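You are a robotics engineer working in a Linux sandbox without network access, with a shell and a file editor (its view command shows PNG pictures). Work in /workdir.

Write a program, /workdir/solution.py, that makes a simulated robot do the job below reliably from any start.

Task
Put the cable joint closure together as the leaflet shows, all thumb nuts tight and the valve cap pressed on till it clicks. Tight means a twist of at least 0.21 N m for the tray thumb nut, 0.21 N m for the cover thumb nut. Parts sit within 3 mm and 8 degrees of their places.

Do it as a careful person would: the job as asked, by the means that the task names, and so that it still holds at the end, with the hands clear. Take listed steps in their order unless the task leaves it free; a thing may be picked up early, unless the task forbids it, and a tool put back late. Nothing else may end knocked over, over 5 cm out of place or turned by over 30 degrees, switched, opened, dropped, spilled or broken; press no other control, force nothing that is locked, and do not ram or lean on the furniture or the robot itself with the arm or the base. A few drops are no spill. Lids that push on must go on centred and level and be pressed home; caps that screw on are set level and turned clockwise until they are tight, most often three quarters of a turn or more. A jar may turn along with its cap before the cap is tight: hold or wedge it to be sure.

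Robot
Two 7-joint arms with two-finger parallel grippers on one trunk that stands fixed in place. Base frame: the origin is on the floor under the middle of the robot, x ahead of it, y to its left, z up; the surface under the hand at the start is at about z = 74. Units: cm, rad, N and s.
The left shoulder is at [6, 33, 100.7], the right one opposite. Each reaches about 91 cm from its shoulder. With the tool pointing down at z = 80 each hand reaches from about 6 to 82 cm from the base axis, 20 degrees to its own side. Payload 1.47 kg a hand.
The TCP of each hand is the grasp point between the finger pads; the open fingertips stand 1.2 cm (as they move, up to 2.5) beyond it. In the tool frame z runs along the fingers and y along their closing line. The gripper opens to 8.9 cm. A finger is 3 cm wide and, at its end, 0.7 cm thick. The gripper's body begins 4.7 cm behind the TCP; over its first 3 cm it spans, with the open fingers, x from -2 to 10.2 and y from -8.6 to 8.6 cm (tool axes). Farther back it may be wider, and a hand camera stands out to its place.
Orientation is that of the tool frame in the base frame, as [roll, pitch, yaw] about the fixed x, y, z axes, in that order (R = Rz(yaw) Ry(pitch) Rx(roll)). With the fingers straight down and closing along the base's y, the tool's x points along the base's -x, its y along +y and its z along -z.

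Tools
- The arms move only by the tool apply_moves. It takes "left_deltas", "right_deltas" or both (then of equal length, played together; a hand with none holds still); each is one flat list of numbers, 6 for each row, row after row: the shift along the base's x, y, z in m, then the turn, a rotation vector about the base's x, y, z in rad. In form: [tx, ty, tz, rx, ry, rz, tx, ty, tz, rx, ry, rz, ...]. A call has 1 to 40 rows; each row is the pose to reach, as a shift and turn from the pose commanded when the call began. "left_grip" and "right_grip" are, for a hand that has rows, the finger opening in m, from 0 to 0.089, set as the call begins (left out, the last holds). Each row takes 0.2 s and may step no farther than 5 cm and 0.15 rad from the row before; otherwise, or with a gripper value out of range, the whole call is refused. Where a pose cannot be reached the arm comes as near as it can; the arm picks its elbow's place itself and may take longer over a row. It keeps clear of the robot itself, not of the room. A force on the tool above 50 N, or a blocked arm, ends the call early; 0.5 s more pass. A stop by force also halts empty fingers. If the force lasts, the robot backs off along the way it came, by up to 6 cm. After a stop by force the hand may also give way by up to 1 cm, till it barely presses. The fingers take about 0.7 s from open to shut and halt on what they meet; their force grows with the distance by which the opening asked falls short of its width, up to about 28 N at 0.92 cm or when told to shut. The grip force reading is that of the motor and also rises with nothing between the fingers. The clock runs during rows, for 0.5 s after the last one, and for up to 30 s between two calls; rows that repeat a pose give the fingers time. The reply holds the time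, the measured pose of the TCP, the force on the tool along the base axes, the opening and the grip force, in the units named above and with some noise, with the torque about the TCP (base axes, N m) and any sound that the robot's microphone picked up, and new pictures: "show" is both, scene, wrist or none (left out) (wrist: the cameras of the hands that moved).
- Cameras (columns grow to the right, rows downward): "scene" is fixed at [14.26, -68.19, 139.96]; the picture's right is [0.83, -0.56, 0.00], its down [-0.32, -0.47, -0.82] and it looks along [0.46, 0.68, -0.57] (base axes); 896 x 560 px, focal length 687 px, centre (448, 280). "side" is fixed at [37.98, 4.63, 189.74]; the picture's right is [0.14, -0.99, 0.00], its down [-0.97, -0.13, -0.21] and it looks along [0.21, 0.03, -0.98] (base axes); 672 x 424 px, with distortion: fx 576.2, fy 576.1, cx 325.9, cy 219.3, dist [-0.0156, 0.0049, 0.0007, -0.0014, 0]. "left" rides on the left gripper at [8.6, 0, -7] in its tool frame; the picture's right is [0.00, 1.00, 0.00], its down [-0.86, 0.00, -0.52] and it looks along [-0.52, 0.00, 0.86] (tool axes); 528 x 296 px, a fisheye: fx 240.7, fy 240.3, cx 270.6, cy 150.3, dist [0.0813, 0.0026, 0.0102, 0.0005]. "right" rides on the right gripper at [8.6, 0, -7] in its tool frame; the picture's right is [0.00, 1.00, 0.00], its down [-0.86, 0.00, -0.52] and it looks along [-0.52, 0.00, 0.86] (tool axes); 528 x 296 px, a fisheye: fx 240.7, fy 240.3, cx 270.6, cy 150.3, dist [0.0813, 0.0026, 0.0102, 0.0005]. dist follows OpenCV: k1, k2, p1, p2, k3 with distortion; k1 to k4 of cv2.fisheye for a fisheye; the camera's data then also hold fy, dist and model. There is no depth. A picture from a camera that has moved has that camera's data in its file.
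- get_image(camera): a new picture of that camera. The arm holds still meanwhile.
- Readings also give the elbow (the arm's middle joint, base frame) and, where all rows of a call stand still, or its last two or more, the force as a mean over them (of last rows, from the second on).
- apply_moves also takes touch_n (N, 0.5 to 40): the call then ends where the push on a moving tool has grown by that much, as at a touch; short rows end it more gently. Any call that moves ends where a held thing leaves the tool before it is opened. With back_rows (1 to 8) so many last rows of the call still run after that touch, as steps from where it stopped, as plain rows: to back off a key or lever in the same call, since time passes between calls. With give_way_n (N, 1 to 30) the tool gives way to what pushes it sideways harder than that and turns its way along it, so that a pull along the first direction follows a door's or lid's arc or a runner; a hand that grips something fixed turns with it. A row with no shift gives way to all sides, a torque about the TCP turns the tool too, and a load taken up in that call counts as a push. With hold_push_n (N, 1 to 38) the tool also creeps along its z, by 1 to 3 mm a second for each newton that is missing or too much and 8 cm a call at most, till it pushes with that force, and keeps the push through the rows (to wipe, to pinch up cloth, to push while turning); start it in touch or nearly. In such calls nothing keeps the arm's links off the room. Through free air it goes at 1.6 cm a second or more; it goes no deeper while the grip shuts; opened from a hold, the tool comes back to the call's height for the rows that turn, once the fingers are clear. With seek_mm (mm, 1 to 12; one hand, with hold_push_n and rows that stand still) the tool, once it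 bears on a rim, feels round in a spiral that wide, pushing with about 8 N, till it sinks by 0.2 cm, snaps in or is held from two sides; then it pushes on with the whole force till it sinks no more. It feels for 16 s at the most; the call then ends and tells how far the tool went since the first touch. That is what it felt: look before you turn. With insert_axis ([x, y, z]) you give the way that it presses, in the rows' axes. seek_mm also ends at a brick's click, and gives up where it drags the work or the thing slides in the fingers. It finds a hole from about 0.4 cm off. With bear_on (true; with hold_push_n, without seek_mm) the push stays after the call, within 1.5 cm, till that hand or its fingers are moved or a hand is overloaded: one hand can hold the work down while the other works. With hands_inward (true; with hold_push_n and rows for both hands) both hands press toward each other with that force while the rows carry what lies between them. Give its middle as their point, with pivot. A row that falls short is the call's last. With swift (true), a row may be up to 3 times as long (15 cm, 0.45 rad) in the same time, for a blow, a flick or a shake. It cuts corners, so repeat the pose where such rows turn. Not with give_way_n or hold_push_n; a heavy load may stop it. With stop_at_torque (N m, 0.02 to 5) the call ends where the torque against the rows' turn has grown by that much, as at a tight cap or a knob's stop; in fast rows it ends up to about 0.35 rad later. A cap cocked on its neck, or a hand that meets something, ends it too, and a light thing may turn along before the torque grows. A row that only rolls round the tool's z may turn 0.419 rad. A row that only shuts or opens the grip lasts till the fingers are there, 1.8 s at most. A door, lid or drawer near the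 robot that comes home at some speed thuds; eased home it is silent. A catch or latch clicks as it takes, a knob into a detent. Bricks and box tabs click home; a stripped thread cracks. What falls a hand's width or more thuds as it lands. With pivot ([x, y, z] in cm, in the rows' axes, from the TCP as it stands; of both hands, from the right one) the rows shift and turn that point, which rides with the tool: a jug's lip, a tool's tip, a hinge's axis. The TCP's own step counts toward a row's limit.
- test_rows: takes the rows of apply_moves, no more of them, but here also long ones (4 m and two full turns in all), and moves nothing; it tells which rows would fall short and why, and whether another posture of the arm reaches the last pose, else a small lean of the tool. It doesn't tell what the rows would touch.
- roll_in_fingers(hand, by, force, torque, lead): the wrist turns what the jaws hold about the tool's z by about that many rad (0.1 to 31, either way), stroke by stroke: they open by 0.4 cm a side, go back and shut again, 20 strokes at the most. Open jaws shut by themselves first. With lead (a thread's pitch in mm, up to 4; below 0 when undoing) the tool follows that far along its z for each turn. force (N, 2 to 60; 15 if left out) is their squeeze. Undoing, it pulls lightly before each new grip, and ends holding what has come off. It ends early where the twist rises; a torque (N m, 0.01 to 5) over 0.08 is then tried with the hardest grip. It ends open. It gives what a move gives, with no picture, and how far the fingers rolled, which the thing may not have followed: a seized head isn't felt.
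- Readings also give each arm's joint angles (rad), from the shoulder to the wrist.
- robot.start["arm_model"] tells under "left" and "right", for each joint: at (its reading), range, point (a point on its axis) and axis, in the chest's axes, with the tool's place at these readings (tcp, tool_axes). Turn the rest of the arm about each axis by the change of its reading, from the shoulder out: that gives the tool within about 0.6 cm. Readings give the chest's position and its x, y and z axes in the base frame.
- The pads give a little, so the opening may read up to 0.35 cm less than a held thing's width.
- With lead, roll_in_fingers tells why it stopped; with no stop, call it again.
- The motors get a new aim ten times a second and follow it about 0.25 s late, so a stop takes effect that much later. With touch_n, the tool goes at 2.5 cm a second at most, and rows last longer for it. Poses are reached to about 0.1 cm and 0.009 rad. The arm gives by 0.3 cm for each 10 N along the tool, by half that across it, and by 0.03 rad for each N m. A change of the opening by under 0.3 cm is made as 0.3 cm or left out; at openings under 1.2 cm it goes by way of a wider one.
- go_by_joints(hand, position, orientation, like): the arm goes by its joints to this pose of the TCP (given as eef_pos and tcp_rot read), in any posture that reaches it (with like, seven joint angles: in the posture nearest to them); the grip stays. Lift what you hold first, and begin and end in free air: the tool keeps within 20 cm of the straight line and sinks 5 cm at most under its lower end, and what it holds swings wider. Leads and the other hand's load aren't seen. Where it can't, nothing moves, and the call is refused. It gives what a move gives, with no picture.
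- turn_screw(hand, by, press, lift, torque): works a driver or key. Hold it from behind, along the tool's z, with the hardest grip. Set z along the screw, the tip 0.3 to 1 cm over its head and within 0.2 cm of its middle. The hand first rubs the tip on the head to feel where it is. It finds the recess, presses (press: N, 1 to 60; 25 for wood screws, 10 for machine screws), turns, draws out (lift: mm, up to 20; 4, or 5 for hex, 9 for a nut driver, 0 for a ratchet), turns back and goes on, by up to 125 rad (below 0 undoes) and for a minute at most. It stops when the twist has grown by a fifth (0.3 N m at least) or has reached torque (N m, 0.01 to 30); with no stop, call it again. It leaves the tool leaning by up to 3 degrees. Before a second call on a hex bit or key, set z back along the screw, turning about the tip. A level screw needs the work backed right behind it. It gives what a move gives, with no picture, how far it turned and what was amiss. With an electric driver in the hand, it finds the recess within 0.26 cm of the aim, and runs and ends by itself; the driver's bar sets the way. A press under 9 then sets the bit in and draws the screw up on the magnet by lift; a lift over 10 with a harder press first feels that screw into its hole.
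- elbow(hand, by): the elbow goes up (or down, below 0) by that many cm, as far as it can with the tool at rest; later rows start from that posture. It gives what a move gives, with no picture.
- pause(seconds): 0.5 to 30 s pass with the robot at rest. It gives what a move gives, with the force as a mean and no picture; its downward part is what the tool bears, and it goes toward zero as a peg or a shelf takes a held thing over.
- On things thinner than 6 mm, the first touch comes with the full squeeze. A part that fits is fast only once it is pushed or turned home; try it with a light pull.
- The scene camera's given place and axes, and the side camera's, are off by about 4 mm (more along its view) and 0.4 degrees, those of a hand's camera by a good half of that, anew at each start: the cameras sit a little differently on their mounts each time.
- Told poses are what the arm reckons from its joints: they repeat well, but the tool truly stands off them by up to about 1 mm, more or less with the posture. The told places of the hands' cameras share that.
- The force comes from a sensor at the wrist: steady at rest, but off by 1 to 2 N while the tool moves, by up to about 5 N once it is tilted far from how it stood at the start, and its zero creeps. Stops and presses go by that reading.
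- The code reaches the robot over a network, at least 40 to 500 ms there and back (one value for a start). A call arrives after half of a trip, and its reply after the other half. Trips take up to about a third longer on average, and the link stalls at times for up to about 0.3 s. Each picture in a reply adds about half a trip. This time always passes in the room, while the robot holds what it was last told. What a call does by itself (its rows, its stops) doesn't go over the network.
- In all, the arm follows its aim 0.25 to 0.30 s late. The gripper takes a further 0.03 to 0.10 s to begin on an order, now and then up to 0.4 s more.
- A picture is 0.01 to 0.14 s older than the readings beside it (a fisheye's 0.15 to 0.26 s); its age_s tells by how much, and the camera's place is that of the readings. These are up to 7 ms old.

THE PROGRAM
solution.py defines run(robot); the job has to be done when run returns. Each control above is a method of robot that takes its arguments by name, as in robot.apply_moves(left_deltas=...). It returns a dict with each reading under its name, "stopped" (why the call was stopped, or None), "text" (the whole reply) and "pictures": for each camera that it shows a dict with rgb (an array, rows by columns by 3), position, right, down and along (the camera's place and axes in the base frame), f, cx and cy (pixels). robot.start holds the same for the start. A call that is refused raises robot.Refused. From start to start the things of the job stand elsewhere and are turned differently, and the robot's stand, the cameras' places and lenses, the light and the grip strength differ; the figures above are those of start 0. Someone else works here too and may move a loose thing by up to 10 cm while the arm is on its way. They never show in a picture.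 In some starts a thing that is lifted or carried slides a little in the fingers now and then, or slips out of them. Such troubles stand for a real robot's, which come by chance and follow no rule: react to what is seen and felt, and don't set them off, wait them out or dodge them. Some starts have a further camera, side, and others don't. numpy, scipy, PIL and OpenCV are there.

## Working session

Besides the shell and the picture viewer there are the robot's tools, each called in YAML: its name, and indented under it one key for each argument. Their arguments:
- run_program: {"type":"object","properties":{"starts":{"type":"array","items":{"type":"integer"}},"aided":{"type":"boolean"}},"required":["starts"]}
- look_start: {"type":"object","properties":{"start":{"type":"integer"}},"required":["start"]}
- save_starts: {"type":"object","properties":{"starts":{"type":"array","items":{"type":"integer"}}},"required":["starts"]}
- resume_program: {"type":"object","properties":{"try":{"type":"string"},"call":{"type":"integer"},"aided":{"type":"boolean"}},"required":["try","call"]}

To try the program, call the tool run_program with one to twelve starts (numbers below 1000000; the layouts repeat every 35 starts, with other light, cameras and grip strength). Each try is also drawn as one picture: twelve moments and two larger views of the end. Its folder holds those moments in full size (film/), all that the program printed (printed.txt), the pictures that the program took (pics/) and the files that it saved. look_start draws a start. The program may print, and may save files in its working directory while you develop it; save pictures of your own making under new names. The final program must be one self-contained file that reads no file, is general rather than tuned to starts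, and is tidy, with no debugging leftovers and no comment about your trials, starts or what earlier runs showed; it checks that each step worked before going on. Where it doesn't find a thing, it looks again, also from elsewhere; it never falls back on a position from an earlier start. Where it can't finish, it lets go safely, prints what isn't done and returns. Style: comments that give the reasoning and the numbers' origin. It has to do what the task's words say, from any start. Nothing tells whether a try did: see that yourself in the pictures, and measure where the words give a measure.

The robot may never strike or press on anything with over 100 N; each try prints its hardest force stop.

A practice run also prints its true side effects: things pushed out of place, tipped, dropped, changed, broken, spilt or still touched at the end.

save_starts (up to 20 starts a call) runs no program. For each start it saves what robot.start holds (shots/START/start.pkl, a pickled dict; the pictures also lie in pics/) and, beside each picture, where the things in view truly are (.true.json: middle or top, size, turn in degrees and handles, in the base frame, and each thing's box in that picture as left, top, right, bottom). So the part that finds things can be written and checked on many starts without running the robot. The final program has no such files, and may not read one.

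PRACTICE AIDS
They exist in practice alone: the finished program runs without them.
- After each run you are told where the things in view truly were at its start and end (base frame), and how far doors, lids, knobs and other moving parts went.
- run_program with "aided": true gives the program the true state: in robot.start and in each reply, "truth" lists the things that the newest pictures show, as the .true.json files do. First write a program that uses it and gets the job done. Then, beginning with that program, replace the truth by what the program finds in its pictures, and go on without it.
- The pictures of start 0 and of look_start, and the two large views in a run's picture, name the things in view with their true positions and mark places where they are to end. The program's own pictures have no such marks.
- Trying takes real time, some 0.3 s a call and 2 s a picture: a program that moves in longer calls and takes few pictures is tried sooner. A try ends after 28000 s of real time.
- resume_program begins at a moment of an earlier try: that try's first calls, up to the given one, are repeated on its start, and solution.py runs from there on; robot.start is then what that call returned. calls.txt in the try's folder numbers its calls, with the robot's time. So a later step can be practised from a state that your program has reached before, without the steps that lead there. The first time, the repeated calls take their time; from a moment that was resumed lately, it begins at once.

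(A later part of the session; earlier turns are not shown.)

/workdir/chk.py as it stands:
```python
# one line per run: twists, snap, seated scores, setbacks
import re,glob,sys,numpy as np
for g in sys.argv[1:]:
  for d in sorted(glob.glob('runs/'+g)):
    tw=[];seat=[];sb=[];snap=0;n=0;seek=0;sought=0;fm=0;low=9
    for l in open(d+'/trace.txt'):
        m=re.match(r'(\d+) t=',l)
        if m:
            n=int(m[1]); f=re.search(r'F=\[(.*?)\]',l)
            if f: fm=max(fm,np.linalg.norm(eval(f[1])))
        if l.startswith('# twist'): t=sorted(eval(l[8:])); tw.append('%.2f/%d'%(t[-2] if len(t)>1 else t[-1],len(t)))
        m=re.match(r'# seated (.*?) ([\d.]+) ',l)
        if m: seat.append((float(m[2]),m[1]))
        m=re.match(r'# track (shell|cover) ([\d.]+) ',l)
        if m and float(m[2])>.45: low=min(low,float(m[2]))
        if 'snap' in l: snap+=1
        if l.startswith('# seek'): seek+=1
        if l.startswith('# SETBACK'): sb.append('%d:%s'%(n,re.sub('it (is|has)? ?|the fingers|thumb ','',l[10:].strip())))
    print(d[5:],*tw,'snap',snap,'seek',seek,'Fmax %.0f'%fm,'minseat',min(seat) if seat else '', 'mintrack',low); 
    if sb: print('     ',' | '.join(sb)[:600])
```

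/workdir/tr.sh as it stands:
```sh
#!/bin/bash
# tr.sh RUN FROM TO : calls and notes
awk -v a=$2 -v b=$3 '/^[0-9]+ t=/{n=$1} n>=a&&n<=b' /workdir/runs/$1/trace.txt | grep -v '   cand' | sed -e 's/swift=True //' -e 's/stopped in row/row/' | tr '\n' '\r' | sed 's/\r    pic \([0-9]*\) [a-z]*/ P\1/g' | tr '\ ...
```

run_program:
  starts: [546,490,477,429,480,415,460,493,392,411,449,565]

```text
start 546: the program ran to its end; ended at 546 s after 127 calls; force stops 0; side effects: none; picture: runs/037_start546/film.png
truly, at the start (base frame, cm): closure shell middle [61.0, -9.0, 77.7], turned -90.0 degrees; cable seal middle [48.2, -3.3, 75.7], turned -116.0 degrees; blanking seal middle [72.4, 6.1, 75.7], turned 58.0 degrees; blanking seal middle [80.4, -38.1, 75.7], turned 49.0 degrees; cable seal middle [70.5, -27.7, 75.7], turned 80.0 degrees; desiccant cartridge middle [73.7, -36.7, 76.3], turned -177.0 degrees; earth link middle [79.8, -26.6, 76.0], turned 1.0 degrees; splice tray middle [74.9, -59.0, 74.5], turned -177.0 degrees; splice tray middle [61.5, -31.9, 74.5], turned -61.0 degrees; splice tray middle [52.1, -50.8, 74.5], turned -99.0 degrees; splice tray middle [41.5, -28.7, 74.5], turned -76.0 degrees; tray lid middle [69.4, -47.3, 75.2], turned -2.0 degrees; closure cover middle [75.8, 25.6, 76.1], turned 0.0 degrees; tray thumb nut middle [59.4, 12.0, 74.8], turned -125.0 degrees; cover thumb nut middle [44.6, -16.3, 74.8], turned 131.0 degrees; cover thumb nut middle [50.2, 12.8, 74.8], turned 85.0 degrees
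truly, at the end (base frame, cm): closure shell middle [61.0, -9.0, 77.7], turned -90.0 degrees; cable seal middle [48.2, -3.3, 75.7], turned -116.0 degrees; blanking seal middle [63.4, 4.0, 78.1], turned 90.0 degrees; blanking seal middle [80.4, -38.1, 75.7], turned 49.0 degrees; cable seal middle [62.9, -1.3, 76.6], turned 139.0 degrees; desiccant cartridge middle [73.7, -36.7, 76.3], turned -177.0 degrees; earth link middle [79.8, -26.6, 76.0], turned 1.0 degrees; splice tray middle [74.9, -59.0, 74.5], turned -177.0 degrees; splice tray middle [61.5, -31.9, 74.5], turned -61.0 degrees; splice tray middle [52.1, -50.8, 74.5], turned -99.0 degrees; splice tray middle [41.5, -28.7, 74.5], turned -76.0 degrees; tray lid middle [69.4, -47.3, 75.2], turned -2.0 degrees; closure cover middle [75.8, 25.6, 76.1], turned 0.0 degrees; tray thumb nut middle [59.4, 12.0, 74.8], turned -125.0 degrees; cover thumb nut middle [44.6, -16.3, 74.8], turned 131.0 degrees; cover thumb nut middle [50.2, 12.8, 74.8], turned 85.0 degrees
cable seal: it slipped out of the fingers
cable seal: it is nowhere to be seen
cable seal: no hand can get at it
cable seal: the fingers did not close on it
cable seal: no hand can get at it
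Stopped: the cable seal would not go to its place.
Not fitted: cable seal, cable seal, blanking seal, cartridge, earth link, blue tray, orange tray, green tray, brown tray, tray lid, tray thumb nut, cover, cover thumb nut, cover thumb nut, cover thumb nut, cover thumb nut, valve cap.

start 490: the program ran to its end; ended at 1052 s after 386 calls; force stops 0; side effects: none; picture: runs/037_start490/film.png
truly, at the start (base frame, cm): closure shell middle [58.8, 13.0, 77.7], turned -89.0 degrees; cable seal middle [39.9, 24.2, 75.7], turned 11.0 degrees; blanking seal middle [73.6, -10.0, 75.7], turned 50.0 degrees; blanking seal middle [72.3, 18.6, 75.7], turned 164.0 degrees; cable seal middle [70.8, 9.1, 75.7], turned -159.0 degrees; desiccant cartridge middle [39.1, 1.0, 76.3], turned -39.0 degrees; earth link middle [75.1, -40.1, 76.0], turned -135.0 degrees; splice tray middle [56.0, -19.4, 74.5], turned -7.0 degrees; splice tray middle [72.6, -18.8, 74.5], turned -4.0 degrees; splice tray middle [62.3, -35.9, 74.5], turned -178.0 degrees; splice tray middle [58.5, -10.5, 74.5], turned 1.0 degrees; tray lid middle [83.2, -27.8, 75.2], turned 6.0 degrees; closure cover middle [56.2, 45.1, 76.1], turned -6.0 degrees; tray thumb nut middle [84.2, 36.2, 74.8], turned 105.0 degrees; cover thumb nut middle [46.6, 12.6, 74.8], turned -43.0 degrees; cover thumb nut middle [79.6, 42.0, 74.8], turned -49.0 degrees
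truly, at the end (base frame, cm): closure shell middle [58.7, 13.0, 77.7], turned -89.0 degrees; cable seal middle [56.1, 26.0, 78.1], turned 91.0 degrees; blanking seal middle [56.6, 0.0, 78.1], turned 89.0 degrees; blanking seal middle [60.8, 26.0, 78.1], turned 91.0 degrees; cable seal middle [61.2, 0.0, 78.1], turned -89.0 degrees; desiccant cartridge middle [58.6, 22.8, 77.1], turned -38.0 degrees; splice tray middle [58.8, 13.0, 76.7], turned 91.0 degrees; splice tray middle [58.8, 12.9, 78.7], turned -89.0 degrees; tray lid middle [58.8, 13.0, 79.4], turned 91.0 degrees; closure cover middle [58.8, 13.0, 81.9], turned -89.0 degrees; tray thumb nut middle [58.7, 13.0, 80.4], turned 108.0 degrees; cover thumb nut middle [52.2, 3.9, 81.3], turned -135.0 degrees; cover thumb nut middle [65.1, 22.1, 81.3], turned -78.0 degrees; cover thumb nut middle [51.9, 21.9, 81.3], turned 68.0 degrees; cover thumb nut middle [65.4, 4.1, 81.3], turned 65.0 degrees; valve cap middle [58.8, 13.0, 83.8], turned 160.0 degrees
cover thumb nut: it is not where it was

start 477: the program ran to its end; ended at 907 s after 353 calls; force stops 0; side effects: none; picture: runs/037_start477/film.png
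truly, at the start (base frame, cm): closure shell middle [58.6, -8.6, 77.7], turned -89.0 degrees; cable seal middle [43.4, -10.5, 75.7], turned 178.0 degrees; blanking seal middle [73.4, -10.5, 75.7], turned -111.0 degrees; blanking seal middle [74.2, -23.7, 75.7], turned -140.0 degrees; cable seal middle [45.6, -3.0, 75.7], turned -149.0 degrees; desiccant cartridge middle [77.1, -53.3, 76.3], turned 22.0 degrees; earth link middle [64.0, -28.3, 76.0], turned 89.0 degrees; splice tray middle [30.7, -12.4, 74.5], turned -88.0 degrees; splice tray middle [68.3, -39.5, 74.5], turned 7.0 degrees; splice tray middle [56.6, -57.3, 74.5], turned 1.0 degrees; splice tray middle [41.5, -34.2, 74.5], turned -46.0 degrees; tray lid middle [71.0, -47.5, 75.2], turned 0.0 degrees; closure cover middle [62.5, 29.0, 76.1], turned 9.0 degrees; tray thumb nut middle [54.4, 10.5, 74.8], turned -17.0 degrees; cover thumb nut middle [73.1, -5.2, 74.8], turned 45.0 degrees; cover thumb nut middle [43.5, 12.1, 74.8], turned 62.0 degrees
truly, at the end (base frame, cm): closure shell middle [58.5, -8.7, 77.7], turned -89.0 degrees; cable seal middle [56.1, 4.3, 78.1], turned 91.0 degrees; blanking seal middle [56.4, -21.7, 78.1], turned -90.0 degrees; blanking seal middle [60.7, 4.3, 78.1], turned -89.0 degrees; cable seal middle [61.0, -21.6, 78.1], turned 91.0 degrees; desiccant cartridge middle [58.5, 1.2, 77.1], turned -38.0 degrees; splice tray middle [58.6, -8.7, 75.7], turned -90.0 degrees; splice tray middle [58.6, -8.7, 76.7], turned 91.0 degrees; splice tray middle [58.6, -8.7, 77.7], turned 91.0 degrees; splice tray middle [58.6, -8.6, 78.7], turned 91.0 degrees; tray lid middle [58.6, -8.7, 79.4], turned 91.0 degrees; closure cover middle [58.6, -8.7, 81.9], turned -89.0 degrees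; tray thumb nut middle [58.5, -8.7, 80.4], turned -49.0 degrees; cover thumb nut middle [65.0, 0.4, 81.3], turned 48.0 degrees; cover thumb nut middle [51.8, 0.2, 81.3], turned 33.0 degrees; cover thumb nut middle [65.2, -17.6, 81.3], turned 102.0 degrees

start 429: the program ran to its end; ended at 948 s after 374 calls; force stops 0; side effects: none; picture: runs/037_start429/film.png
truly, at the start (base frame, cm): closure shell middle [56.5, 8.7, 77.7], turned -90.0 degrees; cable seal middle [80.3, 32.0, 75.7], turned -141.0 degrees; blanking seal middle [73.6, 13.8, 75.7], turned 174.0 degrees; blanking seal middle [69.7, -11.5, 75.7], turned -107.0 degrees; cable seal middle [70.9, -4.1, 75.7], turned 29.0 degrees; desiccant cartridge middle [71.3, -17.8, 76.3], turned 88.0 degrees; earth link middle [35.5, -13.6, 76.0], turned 162.0 degrees; splice tray middle [45.3, -25.7, 74.5], turned -5.0 degrees; splice tray middle [69.6, -24.0, 74.5], turned 3.0 degrees; splice tray middle [46.3, -39.7, 74.5], turned -126.0 degrees; splice tray middle [57.4, -12.6, 74.5], turned 178.0 degrees; tray lid middle [66.5, -38.2, 75.2], turned 4.0 degrees; closure cover middle [57.3, 44.6, 76.1], turned 4.0 degrees; tray thumb nut middle [68.3, 1.7, 74.8], turned 30.0 degrees; cover thumb nut middle [30.4, 13.1, 74.8], turned -152.0 degrees; cover thumb nut middle [39.8, 16.0, 74.8], turned 175.0 degrees
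truly, at the end (base frame, cm): closure shell middle [56.2, 8.8, 77.7], turned -90.0 degrees; cable seal middle [58.5, -4.3, 78.1], turned 90.0 degrees; blanking seal middle [58.5, 21.8, 78.1], turned -90.0 degrees; blanking seal middle [53.9, -4.2, 78.1], turned -90.0 degrees; cable seal middle [53.9, 21.8, 78.1], turned 90.0 degrees; desiccant cartridge middle [56.3, 18.6, 77.1], turned 118.0 degrees; earth link middle [56.3, -1.0, 76.8], turned 90.0 degrees; splice tray middle [56.2, 8.8, 75.7], turned 90.0 degrees; splice tray middle [56.3, 8.8, 76.7], turned 90.0 degrees; splice tray middle [56.3, 8.8, 77.7], turned -90.0 degrees; splice tray middle [56.3, 8.8, 78.7], turned -90.0 degrees; tray lid middle [56.3, 8.8, 79.4], turned 90.0 degrees; closure cover middle [56.3, 8.7, 81.9], turned -90.0 degrees; tray thumb nut middle [56.2, 8.8, 80.4], turned 36.0 degrees; cover thumb nut middle [62.8, 17.8, 81.3], turned -151.0 degrees; cover thumb nut middle [49.6, -0.2, 81.3], turned -155.0 degrees

start 480: the program ran to its end; ended at 1203 s after 421 calls; force stops 0; side effects: none; picture: runs/037_start480/film.png
truly, at the start (base frame, cm): closure shell middle [59.5, -1.2, 77.7], turned -85.0 degrees; cable seal middle [59.8, 25.2, 75.7], turned -134.0 degrees; blanking seal middle [71.5, -4.9, 75.7], turned 6.0 degrees; blanking seal middle [40.8, -17.9, 75.7], turned -127.0 degrees; cable seal middle [50.8, 24.0, 75.7], turned 179.0 degrees; desiccant cartridge middle [75.1, -36.8, 76.3], turned 61.0 degrees; earth link middle [88.3, -34.3, 76.0], turned 9.0 degrees; splice tray middle [50.5, -29.2, 74.5], turned 8.0 degrees; splice tray middle [70.9, -26.4, 74.5], turned 3.0 degrees; splice tray middle [35.6, -37.3, 74.5], turned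 -80.0 degrees; splice tray middle [53.5, -20.5, 74.5], turned 1.0 degrees; tray lid middle [60.1, -44.1, 75.2], turned 5.0 degrees; closure cover middle [58.9, 38.3, 76.1], turned -3.0 degrees; tray thumb nut middle [62.9, 16.9, 74.8], turned -167.0 degrees; cover thumb nut middle [38.6, 8.7, 74.8], turned -4.0 degrees; cover thumb nut middle [68.8, 16.7, 74.8], turned 79.0 degrees
truly, at the end (base frame, cm): closure shell middle [59.4, -1.2, 77.7], turned -84.0 degrees; cable seal middle [55.9, 11.5, 78.1], turned -84.0 degrees; blanking seal middle [58.5, -14.4, 78.1], turned -84.0 degrees; blanking seal middle [60.4, 12.0, 78.1], turned -84.0 degrees; cable seal middle [63.0, -13.9, 78.1], turned 98.0 degrees; desiccant cartridge middle [58.5, 8.6, 77.1], turned 126.0 degrees; earth link middle [60.5, -10.9, 76.8], turned 95.0 degrees; splice tray middle [59.5, -1.1, 75.7], turned 96.0 degrees; splice tray middle [59.5, -1.1, 76.7], turned 96.0 degrees; splice tray middle [59.5, -1.1, 77.7], turned 96.0 degrees; splice tray middle [59.4, -1.1, 78.7], turned 96.0 degrees; tray lid middle [59.5, -1.2, 79.4], turned 96.0 degrees; closure cover middle [59.5, -1.2, 81.9], turned -84.0 degrees; tray thumb nut middle [59.4, -1.2, 80.4], turned 138.0 degrees; cover thumb nut middle [66.9, -9.5, 81.3], turned -57.0 degrees; cover thumb nut middle [53.7, -10.8, 81.3], turned 20.0 degrees
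blanking seal: it is not where it was
cable seal: it has slid in the fingers
earth link: it slipped out of the fingers
green tray: it has slid in the fingers
cover: it has slid in the fingers
cover: it slipped out of the fingers

start 415: the program ran to its end; ended at 1053 s after 406 calls; force stops 0; side effects: none; picture: runs/037_start415/film.png
truly, at the start (base frame, cm): closure shell middle [56.0, 1.0, 77.7], turned -90.0 degrees; cable seal middle [44.3, 3.5, 75.7], turned 60.0 degrees; blanking seal middle [59.3, -20.3, 75.7], turned 18.0 degrees; blanking seal middle [68.0, 22.6, 75.7], turned 81.0 degrees; cable seal middle [73.4, -0.4, 75.7], turned -65.0 degrees; desiccant cartridge middle [74.1, -17.5, 76.3], turned 61.0 degrees; earth link middle [68.5, -8.1, 76.0], turned -44.0 degrees; splice tray middle [46.1, -23.4, 74.5], turned -8.0 degrees; splice tray middle [77.1, -27.1, 74.5], turned -25.0 degrees; splice tray middle [44.2, -44.1, 74.5], turned 14.0 degrees; splice tray middle [36.5, -9.4, 74.5], turned 161.0 degrees; tray lid middle [69.2, -39.4, 75.2], turned -11.0 degrees; closure cover middle [73.5, 35.0, 76.1], turned 6.0 degrees; tray thumb nut middle [68.5, 16.5, 74.8], turned -153.0 degrees; cover thumb nut middle [74.0, 9.7, 74.8], turned -74.0 degrees; cover thumb nut middle [49.1, 21.4, 74.8], turned 63.0 degrees
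truly, at the end (base frame, cm): closure shell middle [55.9, 1.1, 77.7], turned -90.0 degrees; cable seal middle [53.6, 14.1, 78.1], turned 90.0 degrees; blanking seal middle [53.6, -11.9, 78.1], turned 88.0 degrees; blanking seal middle [58.2, 14.1, 78.1], turned 90.0 degrees; cable seal middle [58.2, -11.9, 78.1], turned -88.0 degrees; desiccant cartridge middle [56.0, 10.9, 77.1], turned 91.0 degrees; earth link middle [56.0, -8.7, 76.8], turned -90.0 degrees; splice tray middle [56.0, 1.1, 75.7], turned 90.0 degrees; splice tray middle [56.0, 1.1, 76.7], turned 90.0 degrees; splice tray middle [56.0, 1.1, 77.7], turned 90.0 degrees; splice tray middle [56.0, 1.1, 78.7], turned -90.0 degrees; tray lid middle [56.0, 1.0, 79.4], turned 90.0 degrees; closure cover middle [56.1, 1.1, 81.9], turned -90.0 degrees; tray thumb nut middle [55.9, 1.1, 80.4], turned 176.0 degrees; cover thumb nut middle [62.5, 10.1, 81.3], turned 10.0 degrees; cover thumb nut middle [49.3, 10.1, 81.3], turned 31.0 degrees

start 460: the program ran to its end; ended at 985 s after 376 calls; force stops 0; side effects: none; picture: runs/037_start460/film.png
truly, at the start (base frame, cm): closure shell middle [56.8, 14.2, 77.7], turned -91.0 degrees; cable seal middle [67.7, 41.0, 75.7], turned -142.0 degrees; blanking seal middle [38.8, 16.0, 75.7], turned 157.0 degrees; blanking seal middle [69.1, 15.2, 75.7], turned 46.0 degrees; cable seal middle [77.8, 28.4, 75.7], turned -170.0 degrees; desiccant cartridge middle [86.7, -33.5, 76.3], turned 108.0 degrees; earth link middle [67.9, -13.2, 76.0], turned -56.0 degrees; splice tray middle [39.0, 4.5, 74.5], turned -74.0 degrees; splice tray middle [59.5, -38.1, 74.5], turned -165.0 degrees; splice tray middle [54.6, -28.2, 74.5],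 turned -6.0 degrees; splice tray middle [31.5, -16.4, 74.5], turned -7.0 degrees; tray lid middle [71.8, -26.0, 75.2], turned 10.0 degrees; closure cover middle [42.6, 44.6, 76.1], turned -167.0 degrees; tray thumb nut middle [85.0, 38.5, 74.8], turned 64.0 degrees; cover thumb nut middle [41.7, 22.1, 74.8], turned -114.0 degrees; cover thumb nut middle [31.6, 22.7, 74.8], turned -47.0 degrees
truly, at the end (base frame, cm): closure shell middle [56.7, 14.3, 77.7], turned -91.0 degrees; cable seal middle [54.7, 27.4, 78.1], turned -91.0 degrees; blanking seal middle [59.4, 27.3, 78.1], turned -91.0 degrees; blanking seal middle [54.1, 1.4, 78.1], turned 89.0 degrees; cable seal middle [58.7, 1.2, 78.1], turned 89.0 degrees; desiccant cartridge middle [57.0, 24.1, 77.1], turned 76.0 degrees; earth link middle [56.5, 4.6, 76.8], turned -92.0 degrees; splice tray middle [56.7, 14.2, 75.7], turned -91.0 degrees; splice tray middle [56.8, 14.4, 76.7], turned -91.0 degrees; splice tray middle [56.8, 14.3, 77.7], turned 89.0 degrees; splice tray middle [56.8, 14.2, 78.7], turned -92.0 degrees; tray lid middle [56.8, 14.4, 79.4], turned 89.0 degrees; closure cover middle [56.8, 14.3, 81.9], turned 88.0 degrees; tray thumb nut middle [56.7, 14.3, 80.4], turned 33.0 degrees; cover thumb nut middle [49.9, 5.5, 81.3], turned -84.0 degrees; cover thumb nut middle [63.5, 23.2, 81.3], turned -67.0 degrees

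start 493: the program ran to its end; ended at 1008 s after 361 calls; force stops 0; side effects: none; picture: runs/037_start493/film.png
truly, at the start (base frame, cm): closure shell middle [56.0, 6.0, 77.7], turned -90.0 degrees; cable seal middle [35.4, 23.6, 75.7], turned 54.0 degrees; blanking seal middle [86.3, -19.8, 75.7], turned -15.0 degrees; blanking seal middle [43.2, 2.1, 75.7], turned -86.0 degrees; cable seal middle [40.7, 17.7, 75.7], turned 126.0 degrees; desiccant cartridge middle [49.9, -11.5, 76.3], turned 123.0 degrees; earth link middle [55.4, -16.8, 76.0], turned 10.0 degrees; splice tray middle [42.9, -23.8, 74.5], turned -5.0 degrees; splice tray middle [71.2, -23.9, 74.5], turned -6.0 degrees; splice tray middle [45.2, -38.3, 74.5], turned 21.0 degrees; splice tray middle [38.5, -8.3, 74.5], turned 122.0 degrees; tray lid middle [70.4, -37.6, 75.2], turned 21.0 degrees; closure cover middle [61.5, 39.5, 76.1], turned 0.0 degrees; tray thumb nut middle [71.5, 20.6, 74.8], turned -136.0 degrees; cover thumb nut middle [39.0, 31.0, 74.8], turned -22.0 degrees; cover thumb nut middle [68.6, 11.5, 74.8], turned 40.0 degrees
truly, at the end (base frame, cm): closure shell middle [55.9, 6.1, 77.7], turned -90.0 degrees; cable seal middle [58.2, -6.9, 78.1], turned -90.0 degrees; blanking seal middle [53.5, -6.9, 78.1], turned 89.0 degrees; blanking seal middle [58.3, 19.1, 78.1], turned -90.0 degrees; cable seal middle [53.7, 19.1, 78.1], turned 90.0 degrees; desiccant cartridge middle [56.0, 15.9, 77.1], turned 122.0 degrees; splice tray middle [56.0, 6.1, 75.7], turned 89.0 degrees; splice tray middle [56.0, 6.2, 76.7], turned 89.0 degrees; splice tray middle [56.0, 6.1, 77.7], turned 90.0 degrees; splice tray middle [55.9, 6.2, 78.7], turned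 89.0 degrees; tray lid middle [56.0, 6.1, 79.4], turned 90.0 degrees; closure cover middle [56.1, 6.1, 81.9], turned -91.0 degrees; tray thumb nut middle [55.9, 6.1, 80.4], turned 166.0 degrees; cover thumb nut middle [49.4, 15.2, 81.3], turned -52.0 degrees; cover thumb nut middle [49.3, -2.8, 81.3], turned 26.0 degrees; cover thumb nut middle [62.6, 15.1, 81.3], turned 13.0 degrees

start 392: the program ran to its end; ended at 1470 s after 499 calls; force stops 0; side effects: none; picture: runs/037_start392/film.png
truly, at the start (base frame, cm): closure shell middle [54.7, -11.8, 77.7], turned -85.0 degrees; cable seal middle [36.3, 1.7, 75.7], turned -56.0 degrees; blanking seal middle [74.3, -16.3, 75.7], turned -108.0 degrees; blanking seal middle [67.3, 0.2, 75.7], turned 166.0 degrees; cable seal middle [68.3, -13.6, 75.7], turned 114.0 degrees; desiccant cartridge middle [32.4, -15.8, 76.3], turned -5.0 degrees; earth link middle [69.9, -26.4, 76.0], turned -52.0 degrees; splice tray middle [43.7, -41.7, 74.5], turned -14.0 degrees; splice tray middle [76.7, -36.9, 74.5], turned -3.0 degrees; splice tray middle [52.2, -52.4, 74.5], turned 8.0 degrees; splice tray middle [56.3, -32.0, 74.5], turned -3.0 degrees; tray lid middle [74.0, -49.5, 75.2], turned -11.0 degrees; closure cover middle [54.5, 26.6, 76.1], turned -21.0 degrees; tray thumb nut middle [74.1, 13.8, 74.8], turned 85.0 degrees; cover thumb nut middle [66.4, 10.8, 74.8], turned 5.0 degrees; cover thumb nut middle [48.2, 10.0, 74.8], turned -24.0 degrees
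truly, at the end (base frame, cm): closure shell middle [54.6, -11.8, 77.7], turned -85.0 degrees; cable seal middle [58.0, -24.6, 78.1], turned -85.0 degrees; blanking seal middle [53.4, -24.9, 78.1], turned -85.0 degrees; blanking seal middle [55.9, 1.3, 78.1], turned 95.0 degrees; cable seal middle [51.3, 1.0, 78.1], turned 94.0 degrees; desiccant cartridge middle [53.9, -2.0, 77.1], turned -1.0 degrees; earth link middle [55.5, -21.5, 76.8], turned -85.0 degrees; splice tray middle [54.7, -11.7, 75.7], turned 95.0 degrees; splice tray middle [54.6, -11.8, 76.7], turned 95.0 degrees; splice tray middle [54.6, -11.7, 77.7], turned 94.0 degrees; splice tray middle [54.7, -11.7, 78.7], turned 94.0 degrees; tray lid middle [54.7, -11.8, 79.4], turned 95.0 degrees; closure cover middle [54.7, -11.9, 81.9], turned -86.0 degrees; tray thumb nut middle [54.6, -11.8, 80.4], turned -141.0 degrees; cover thumb nut middle [48.8, -21.3, 81.3], turned -56.0 degrees; cover thumb nut middle [47.3, -3.4, 81.3], turned -47.0 degrees
cable seal: it is not where it was
blue tray: it slipped out of the fingers
blue tray: it has slid in the fingers
blue tray: it has slid in the fingers
orange tray: it has slid in the fingers
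green tray: it has slid in the fingers
green tray: it has slid in the fingers
tray thumb nut: it slipped out of the fingers
tray thumb nut: the fingers did not close on it

start 411: the program ran to its end; ended at 1096 s after 400 calls; force stops 0; side effects: none; picture: runs/037_start411/film.png
truly, at the start (base frame, cm): closure shell middle [61.0, -4.0, 77.7], turned -90.0 degrees; cable seal middle [79.1, 5.2, 75.7], turned -41.0 degrees; blanking seal middle [70.0, -25.2, 75.7], turned -91.0 degrees; blanking seal middle [64.3, 19.9, 75.7], turned -126.0 degrees; cable seal middle [44.8, -12.9, 75.7], turned 1.0 degrees; desiccant cartridge middle [72.5, -8.0, 76.3], turned -177.0 degrees; earth link middle [38.2, -10.6, 76.0], turned 170.0 degrees; splice tray middle [50.6, -43.0, 74.5], turned 9.0 degrees; splice tray middle [77.0, -29.2, 74.5], turned -95.0 degrees; splice tray middle [68.4, -53.5, 74.5], turned -136.0 degrees; splice tray middle [57.4, -28.6, 74.5], turned -2.0 degrees; tray lid middle [68.2, -40.9, 75.2], turned -1.0 degrees; closure cover middle [73.2, 32.8, 76.1], turned 1.0 degrees; tray thumb nut middle [78.0, 10.6, 74.8], turned 53.0 degrees; cover thumb nut middle [53.8, 17.8, 74.8], turned 30.0 degrees; cover thumb nut middle [73.7, 16.6, 74.8], turned -129.0 degrees
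truly, at the end (base frame, cm): closure shell middle [61.0, -3.9, 77.7], turned -90.0 degrees; cable seal middle [63.3, -16.9, 78.1], turned -90.0 degrees; blanking seal middle [58.7, -17.0, 78.1], turned -90.0 degrees; blanking seal middle [63.3, 9.0, 78.1], turned -90.0 degrees; cable seal middle [58.7, 9.1, 78.1], turned -90.0 degrees; desiccant cartridge middle [61.0, 5.9, 77.1], turned -87.0 degrees; earth link middle [61.0, -13.7, 76.8], turned 90.0 degrees; splice tray middle [61.0, -3.9, 75.7], turned 90.0 degrees; splice tray middle [61.0, -3.9, 76.7], turned -90.0 degrees; splice tray middle [61.0, -3.9, 77.7], turned -90.0 degrees; splice tray middle [61.0, -3.9, 78.7], turned 90.0 degrees; tray lid middle [61.0, -3.9, 79.4], turned 90.0 degrees; closure cover middle [61.0, -4.0, 81.9], turned -90.0 degrees; tray thumb nut middle [61.0, -3.9, 80.4], turned -9.0 degrees; cover thumb nut middle [54.4, 5.1, 81.3], turned -4.0 degrees; cover thumb nut middle [54.4, -12.9, 81.3], turned 168.0 degrees
blanking seal: it has slid in the fingers
orange tray: it does not seem to be home

start 449: the program ran to its end; ended at 944 s after 360 calls; force stops 0; side effects: none; picture: runs/037_start449/film.png
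truly, at the start (base frame, cm): closure shell middle [55.3, -8.0, 77.7], turned -90.0 degrees; cable seal middle [64.2, 9.3, 75.7], turned -87.0 degrees; blanking seal middle [51.3, -26.9, 75.7], turned 143.0 degrees; blanking seal middle [39.3, -16.3, 75.7], turned 179.0 degrees; cable seal middle [56.3, 9.1, 75.7], turned -130.0 degrees; desiccant cartridge middle [65.1, -26.1, 76.3], turned -60.0 degrees; earth link middle [60.5, -35.8, 76.0], turned -163.0 degrees; splice tray middle [47.8, -39.0, 74.5], turned -30.0 degrees; splice tray middle [71.2, -39.0, 74.5], turned 1.0 degrees; splice tray middle [64.8, -62.0, 74.5], turned 31.0 degrees; splice tray middle [45.7, -56.2, 74.5], turned -158.0 degrees; tray lid middle [67.4, -48.2, 75.2], turned 2.0 degrees; closure cover middle [58.1, 26.4, 76.1], turned 168.0 degrees; tray thumb nut middle [42.3, 7.5, 74.8], turned -36.0 degrees; cover thumb nut middle [74.4, 5.2, 74.8], turned -45.0 degrees; cover thumb nut middle [70.3, -3.0, 74.8], turned 138.0 degrees
truly, at the end (base frame, cm): closure shell middle [55.3, -8.0, 77.7], turned -90.0 degrees; cable seal middle [53.0, 5.0, 78.1], turned -91.0 degrees; blanking seal middle [57.7, 4.9, 78.1], turned 89.0 degrees; blanking seal middle [52.9, -21.0, 78.1], turned 89.0 degrees; cable seal middle [57.5, -21.0, 78.1], turned -90.0 degrees; desiccant cartridge middle [55.4, 1.8, 77.1], turned -30.0 degrees; earth link middle [55.3, -17.8, 76.8], turned -90.0 degrees; splice tray middle [55.3, -8.0, 75.7], turned 90.0 degrees; splice tray middle [55.3, -8.0, 76.7], turned 89.0 degrees; splice tray middle [55.3, -8.0, 77.7], turned 90.0 degrees; splice tray middle [55.3, -8.0, 78.7], turned -91.0 degrees; tray lid middle [55.3, -8.0, 79.4], turned 89.0 degrees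; closure cover middle [55.4, -8.2, 81.9], turned 89.0 degrees; tray thumb nut middle [55.3, -8.0, 80.4], turned -38.0 degrees; cover thumb nut middle [61.9, 0.9, 81.3], turned -80.0 degrees; cover thumb nut middle [48.6, -17.0, 81.3], turned 130.0 degrees

start 565: the program ran to its end; ended at 1121 s after 393 calls; force stops 0; side effects: none; picture: runs/037_start565/film.png
truly, at the start (base frame, cm): closure shell middle [56.8, 14.3, 77.7], turned -91.0 degrees; cable seal middle [67.6, 41.0, 75.7], turned -142.0 degrees; blanking seal middle [38.8, 16.0, 75.7], turned 157.0 degrees; blanking seal middle [69.1, 15.2, 75.7], turned 46.0 degrees; cable seal middle [77.8, 28.5, 75.7], turned -170.0 degrees; desiccant cartridge middle [86.7, -33.5, 76.3], turned 108.0 degrees; earth link middle [67.9, -13.2, 76.0], turned -56.0 degrees; splice tray middle [39.0, 4.5, 74.5], turned -74.0 degrees; splice tray middle [59.5, -38.1, 74.5], turned -165.0 degrees; splice tray middle [54.6, -28.1, 74.5], turned -6.0 degrees; splice tray middle [31.5, -16.4, 74.5], turned -7.0 degrees; tray lid middle [71.8, -26.0, 75.2], turned 10.0 degrees; closure cover middle [42.6, 44.6, 76.1], turned -167.0 degrees; tray thumb nut middle [85.0, 38.5, 74.8], turned 64.0 degrees; cover thumb nut middle [41.7, 22.2, 74.8], turned -114.0 degrees; cover thumb nut middle [31.6, 22.7, 74.8], turned -47.0 degrees
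truly, at the end (base frame, cm): closure shell middle [56.7, 14.2, 77.7], turned -91.0 degrees; cable seal middle [54.7, 27.2, 78.1], turned -91.0 degrees; blanking seal middle [59.3, 27.2, 78.1], turned -91.0 degrees; blanking seal middle [54.1, 1.3, 78.1], turned 87.0 degrees; cable seal middle [58.8, 1.1, 78.1], turned 89.0 degrees; desiccant cartridge middle [57.0, 24.0, 77.1], turned 76.0 degrees; earth link middle [56.6, 4.4, 76.8], turned -92.0 degrees; splice tray middle [56.8, 14.2, 75.7], turned -91.0 degrees; splice tray middle [56.8, 14.3, 76.7], turned -91.0 degrees; splice tray middle [56.8, 14.3, 77.7], turned 89.0 degrees; splice tray middle [56.8, 14.2, 78.7], turned -91.0 degrees; tray lid middle [56.8, 14.3, 79.4], turned 89.0 degrees; closure cover middle [56.8, 14.2, 81.9], turned 89.0 degrees; tray thumb nut middle [56.7, 14.2, 80.4], turned 31.0 degrees; cover thumb nut middle [49.9, 5.4, 81.3], turned -87.0 degrees; cover thumb nut middle [63.5, 23.1, 81.3], turned -79.0 degrees
cable seal: it is not where it was
```

```bash
cd /workdir; python3 chk.py '037*' | cut -c1-220; cat ev.sh sum.sh; grep -n "SETBACK\|found again\|close \|PLAN\|gripped" runs/037_start546/trace.txt | cut -c1-250
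```

```text
037_start392 0.28/10 0.29/9 0.28/8 0.28/10 0.30/10 snap 1 seek 0 Fmax 30 minseat (0.656, 'cartridge') mintrack 0.675
      36:cable seal not where was | 109:blue tray slipped out of  | 131:blue tray slid in  | 141:blue tray slid in  | 162:orange tray slid in  | 183:green tray slid in  | 193:green tray slid in  | 237:tray nut slipped ou
037_start411 0.31/10 0.37/10 0.33/10 0.37/8 0.33/7 snap 1 seek 0 Fmax 28 minseat (0.466, 'orange tray') mintrack 0.562
      70:blanking seal slid in  | 129:orange tray does not seem to be home
037_start415 0.26/30 0.29/26 0.29/10 0.27/30 0.32/9 snap 1 seek 0 Fmax 28 minseat (0.624, 'cartridge') mintrack 0.653
037_start429 0.28/8 0.31/16 0.33/18 0.29/14 0.28/10 snap 1 seek 0 Fmax 29 minseat (0.668, 'earth link') mintrack 0.69
037_start449 0.30/7 0.34/14 0.33/7 0.30/10 0.29/6 snap 1 seek 1 Fmax 31 minseat (0.625, 'cartridge') mintrack 0.693
037_start460 0.28/16 0.35/9 0.29/7 0.31/6 0.30/6 snap 1 seek 0 Fmax 27 minseat (0.651, 'earth link') mintrack 0.656
037_start477 0.34/14 0.30/13 0.32/4 0.31/9 0.30/5 snap 1 seek 0 Fmax 29 minseat (0.595, 'valve cap') mintrack 0.681
037_start480 0.31/11 0.32/10 0.28/13 0.31/8 0.31/8 snap 1 seek 0 Fmax 29 minseat (0.63, 'cartridge') mintrack 0.657
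      24:blanking seal not where was | 53:cable seal slid in  | 108:earth link slipped out of  | 153:green tray slid in  | 235:cover slid in  | 245:cover slipped out of 
037_start490 0.31/13 0.33/6 0.33/9 0.29/8 0.31/11 snap 1 seek 0 Fmax 29 minseat (0.619, 'cartridge') mintrack 0.637
      240:cover nut not where was
037_start493 0.28/11 0.29/9 0.32/15 0.28/6 0.28/8 snap 1 seek 0 Fmax 29 minseat (0.67, 'earth link') mintrack 0.658
037_start546 snap 0 seek 0 Fmax 28 minseat (0.773, 'blanking seal') mintrack 0.759
      38:cable seal slipped out of  | 94:cable seal nowhere to be seen | 108:cable seal no hand can get at it | 117:cable seal  did not close on it | 125:cable seal no hand can get at it
037_start565 0.30/9 0.29/3 0.32/8 0.29/7 0.31/9 snap 1 seek 0 Fmax 29 minseat (0.652, 'cartridge') mintrack 0.62
      43:cable seal not where was
#!/bin/sh
# compact event view: ev.sh RUN FROM TO
./tr.sh $1 $2 $3 400 | grep -v 'cand\|pic \|^# track\|^# close\|^# load 0' | grep -E '^#|!!|push|grip=0.0 ' | sed 's/ q=\[[^]]*\]//; s/ Tz=[-0-9.]*//; s/ t=[0-9.]*//; s/[a-z]*=[0-9]*x\[[^]]*\] -> //; s/ hand out of reach, approached as far as the arm can//; s/ 0.000//; s/(left hand)//; s/(right hand)//; s/cover thumb //' | cut -c1-${4:-170}
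#!/bin/sh
for r in runs/$1; do echo "== $r"; grep -E "SETBACK|SHOVE|found again|Error" $r/trace.txt | grep -v "slipped out\|ok Step cart\|ok Step earth" | sed 's/# //; s/SETBACK //; s/found again /@/; s/ tray//; s/\.[0-9][0-9]*//g; s/RESULT //; s/thumb //; s/Step //' | tr '\n' ';' | cut -c1-${2:-1700}; echo; done
134:# PLAN blanking seal 0.000 left True 0.700 <72.38,6.16,74.00 y58.5 t0.0> <72.38,6.16,78.00 y-31.5 t180.0> <63.34,4.03,80.40 y0.0 t180.0> 2.000 <63.34,4.03,76.40 y90.0 t0.0>
145:# gripped -0.050 [-0.01,-0.016,-0.021]
162:# PLAN cable seal 0.000 right True 0.700 <70.54,-27.64,74.00 y-100.3 t0.0> <70.54,-27.64,78.00 y-10.3 t180.0> <58.69,4.06,80.41 y-0.0 t179.8> 2.000 <58.70,4.06,76.42 y-90.0 t0.2>
173:# gripped 0.050 [-0.003,0.022,0.057]
178:# SETBACK cable seal it slipped out of the fingers
186:# close 0.277 <59.52,3.19,81.89 y-75.9 t88.6>
212:# close 0.468 <54.67,-18.08,80.43 y-0.2 t90.2>
271:# close 0.175 <87.63,11.45,74.00 y-92.3 t0.0>
283:# close 0.332 <79.29,-58.39,73.18 y-179.1 t41.7>
292:# close 0.321 <96.13,11.26,74.23 y92.2 t10.4>
302:# close 0.419 <40.54,-25.53,76.01 y104.7 t164.6>
304:# SETBACK cable seal it is nowhere to be seen
312:# close 0.338 <56.36,2.33,79.36 y-0.1 t32.5>
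339:# close 0.731 <61.67,-2.57,76.79 y139.6 t91.0>
341:# found again cable seal <61.67,-2.57,76.79 y139.6 t91.0>
342:# SETBACK cable seal no hand can get at it
350:# close 0.719 <61.73,-2.61,76.73 y138.6 t89.7>
352:# found again cable seal <61.73,-2.61,76.73 y138.6 t89.7>
353:# PLAN cable seal 0.000 right False 0.700 <61.73,-2.61,76.73 y138.6 t89.7> <62.17,-0.71,78.52 y139.0 t172.5> <40.92,-6.38,77.38 y120.0 t120.0> 3.380 <39.00,-6.50,75.57 y120.0 t90.0>
364:# SETBACK cable seal the fingers did not close on it
382:# close 0.712 <61.72,-2.57,76.78 y139.0 t90.5>
384:# found again cable seal <61.72,-2.57,76.78 y139.0 t90.5>
385:# SETBACK cable seal no hand can get at it
```

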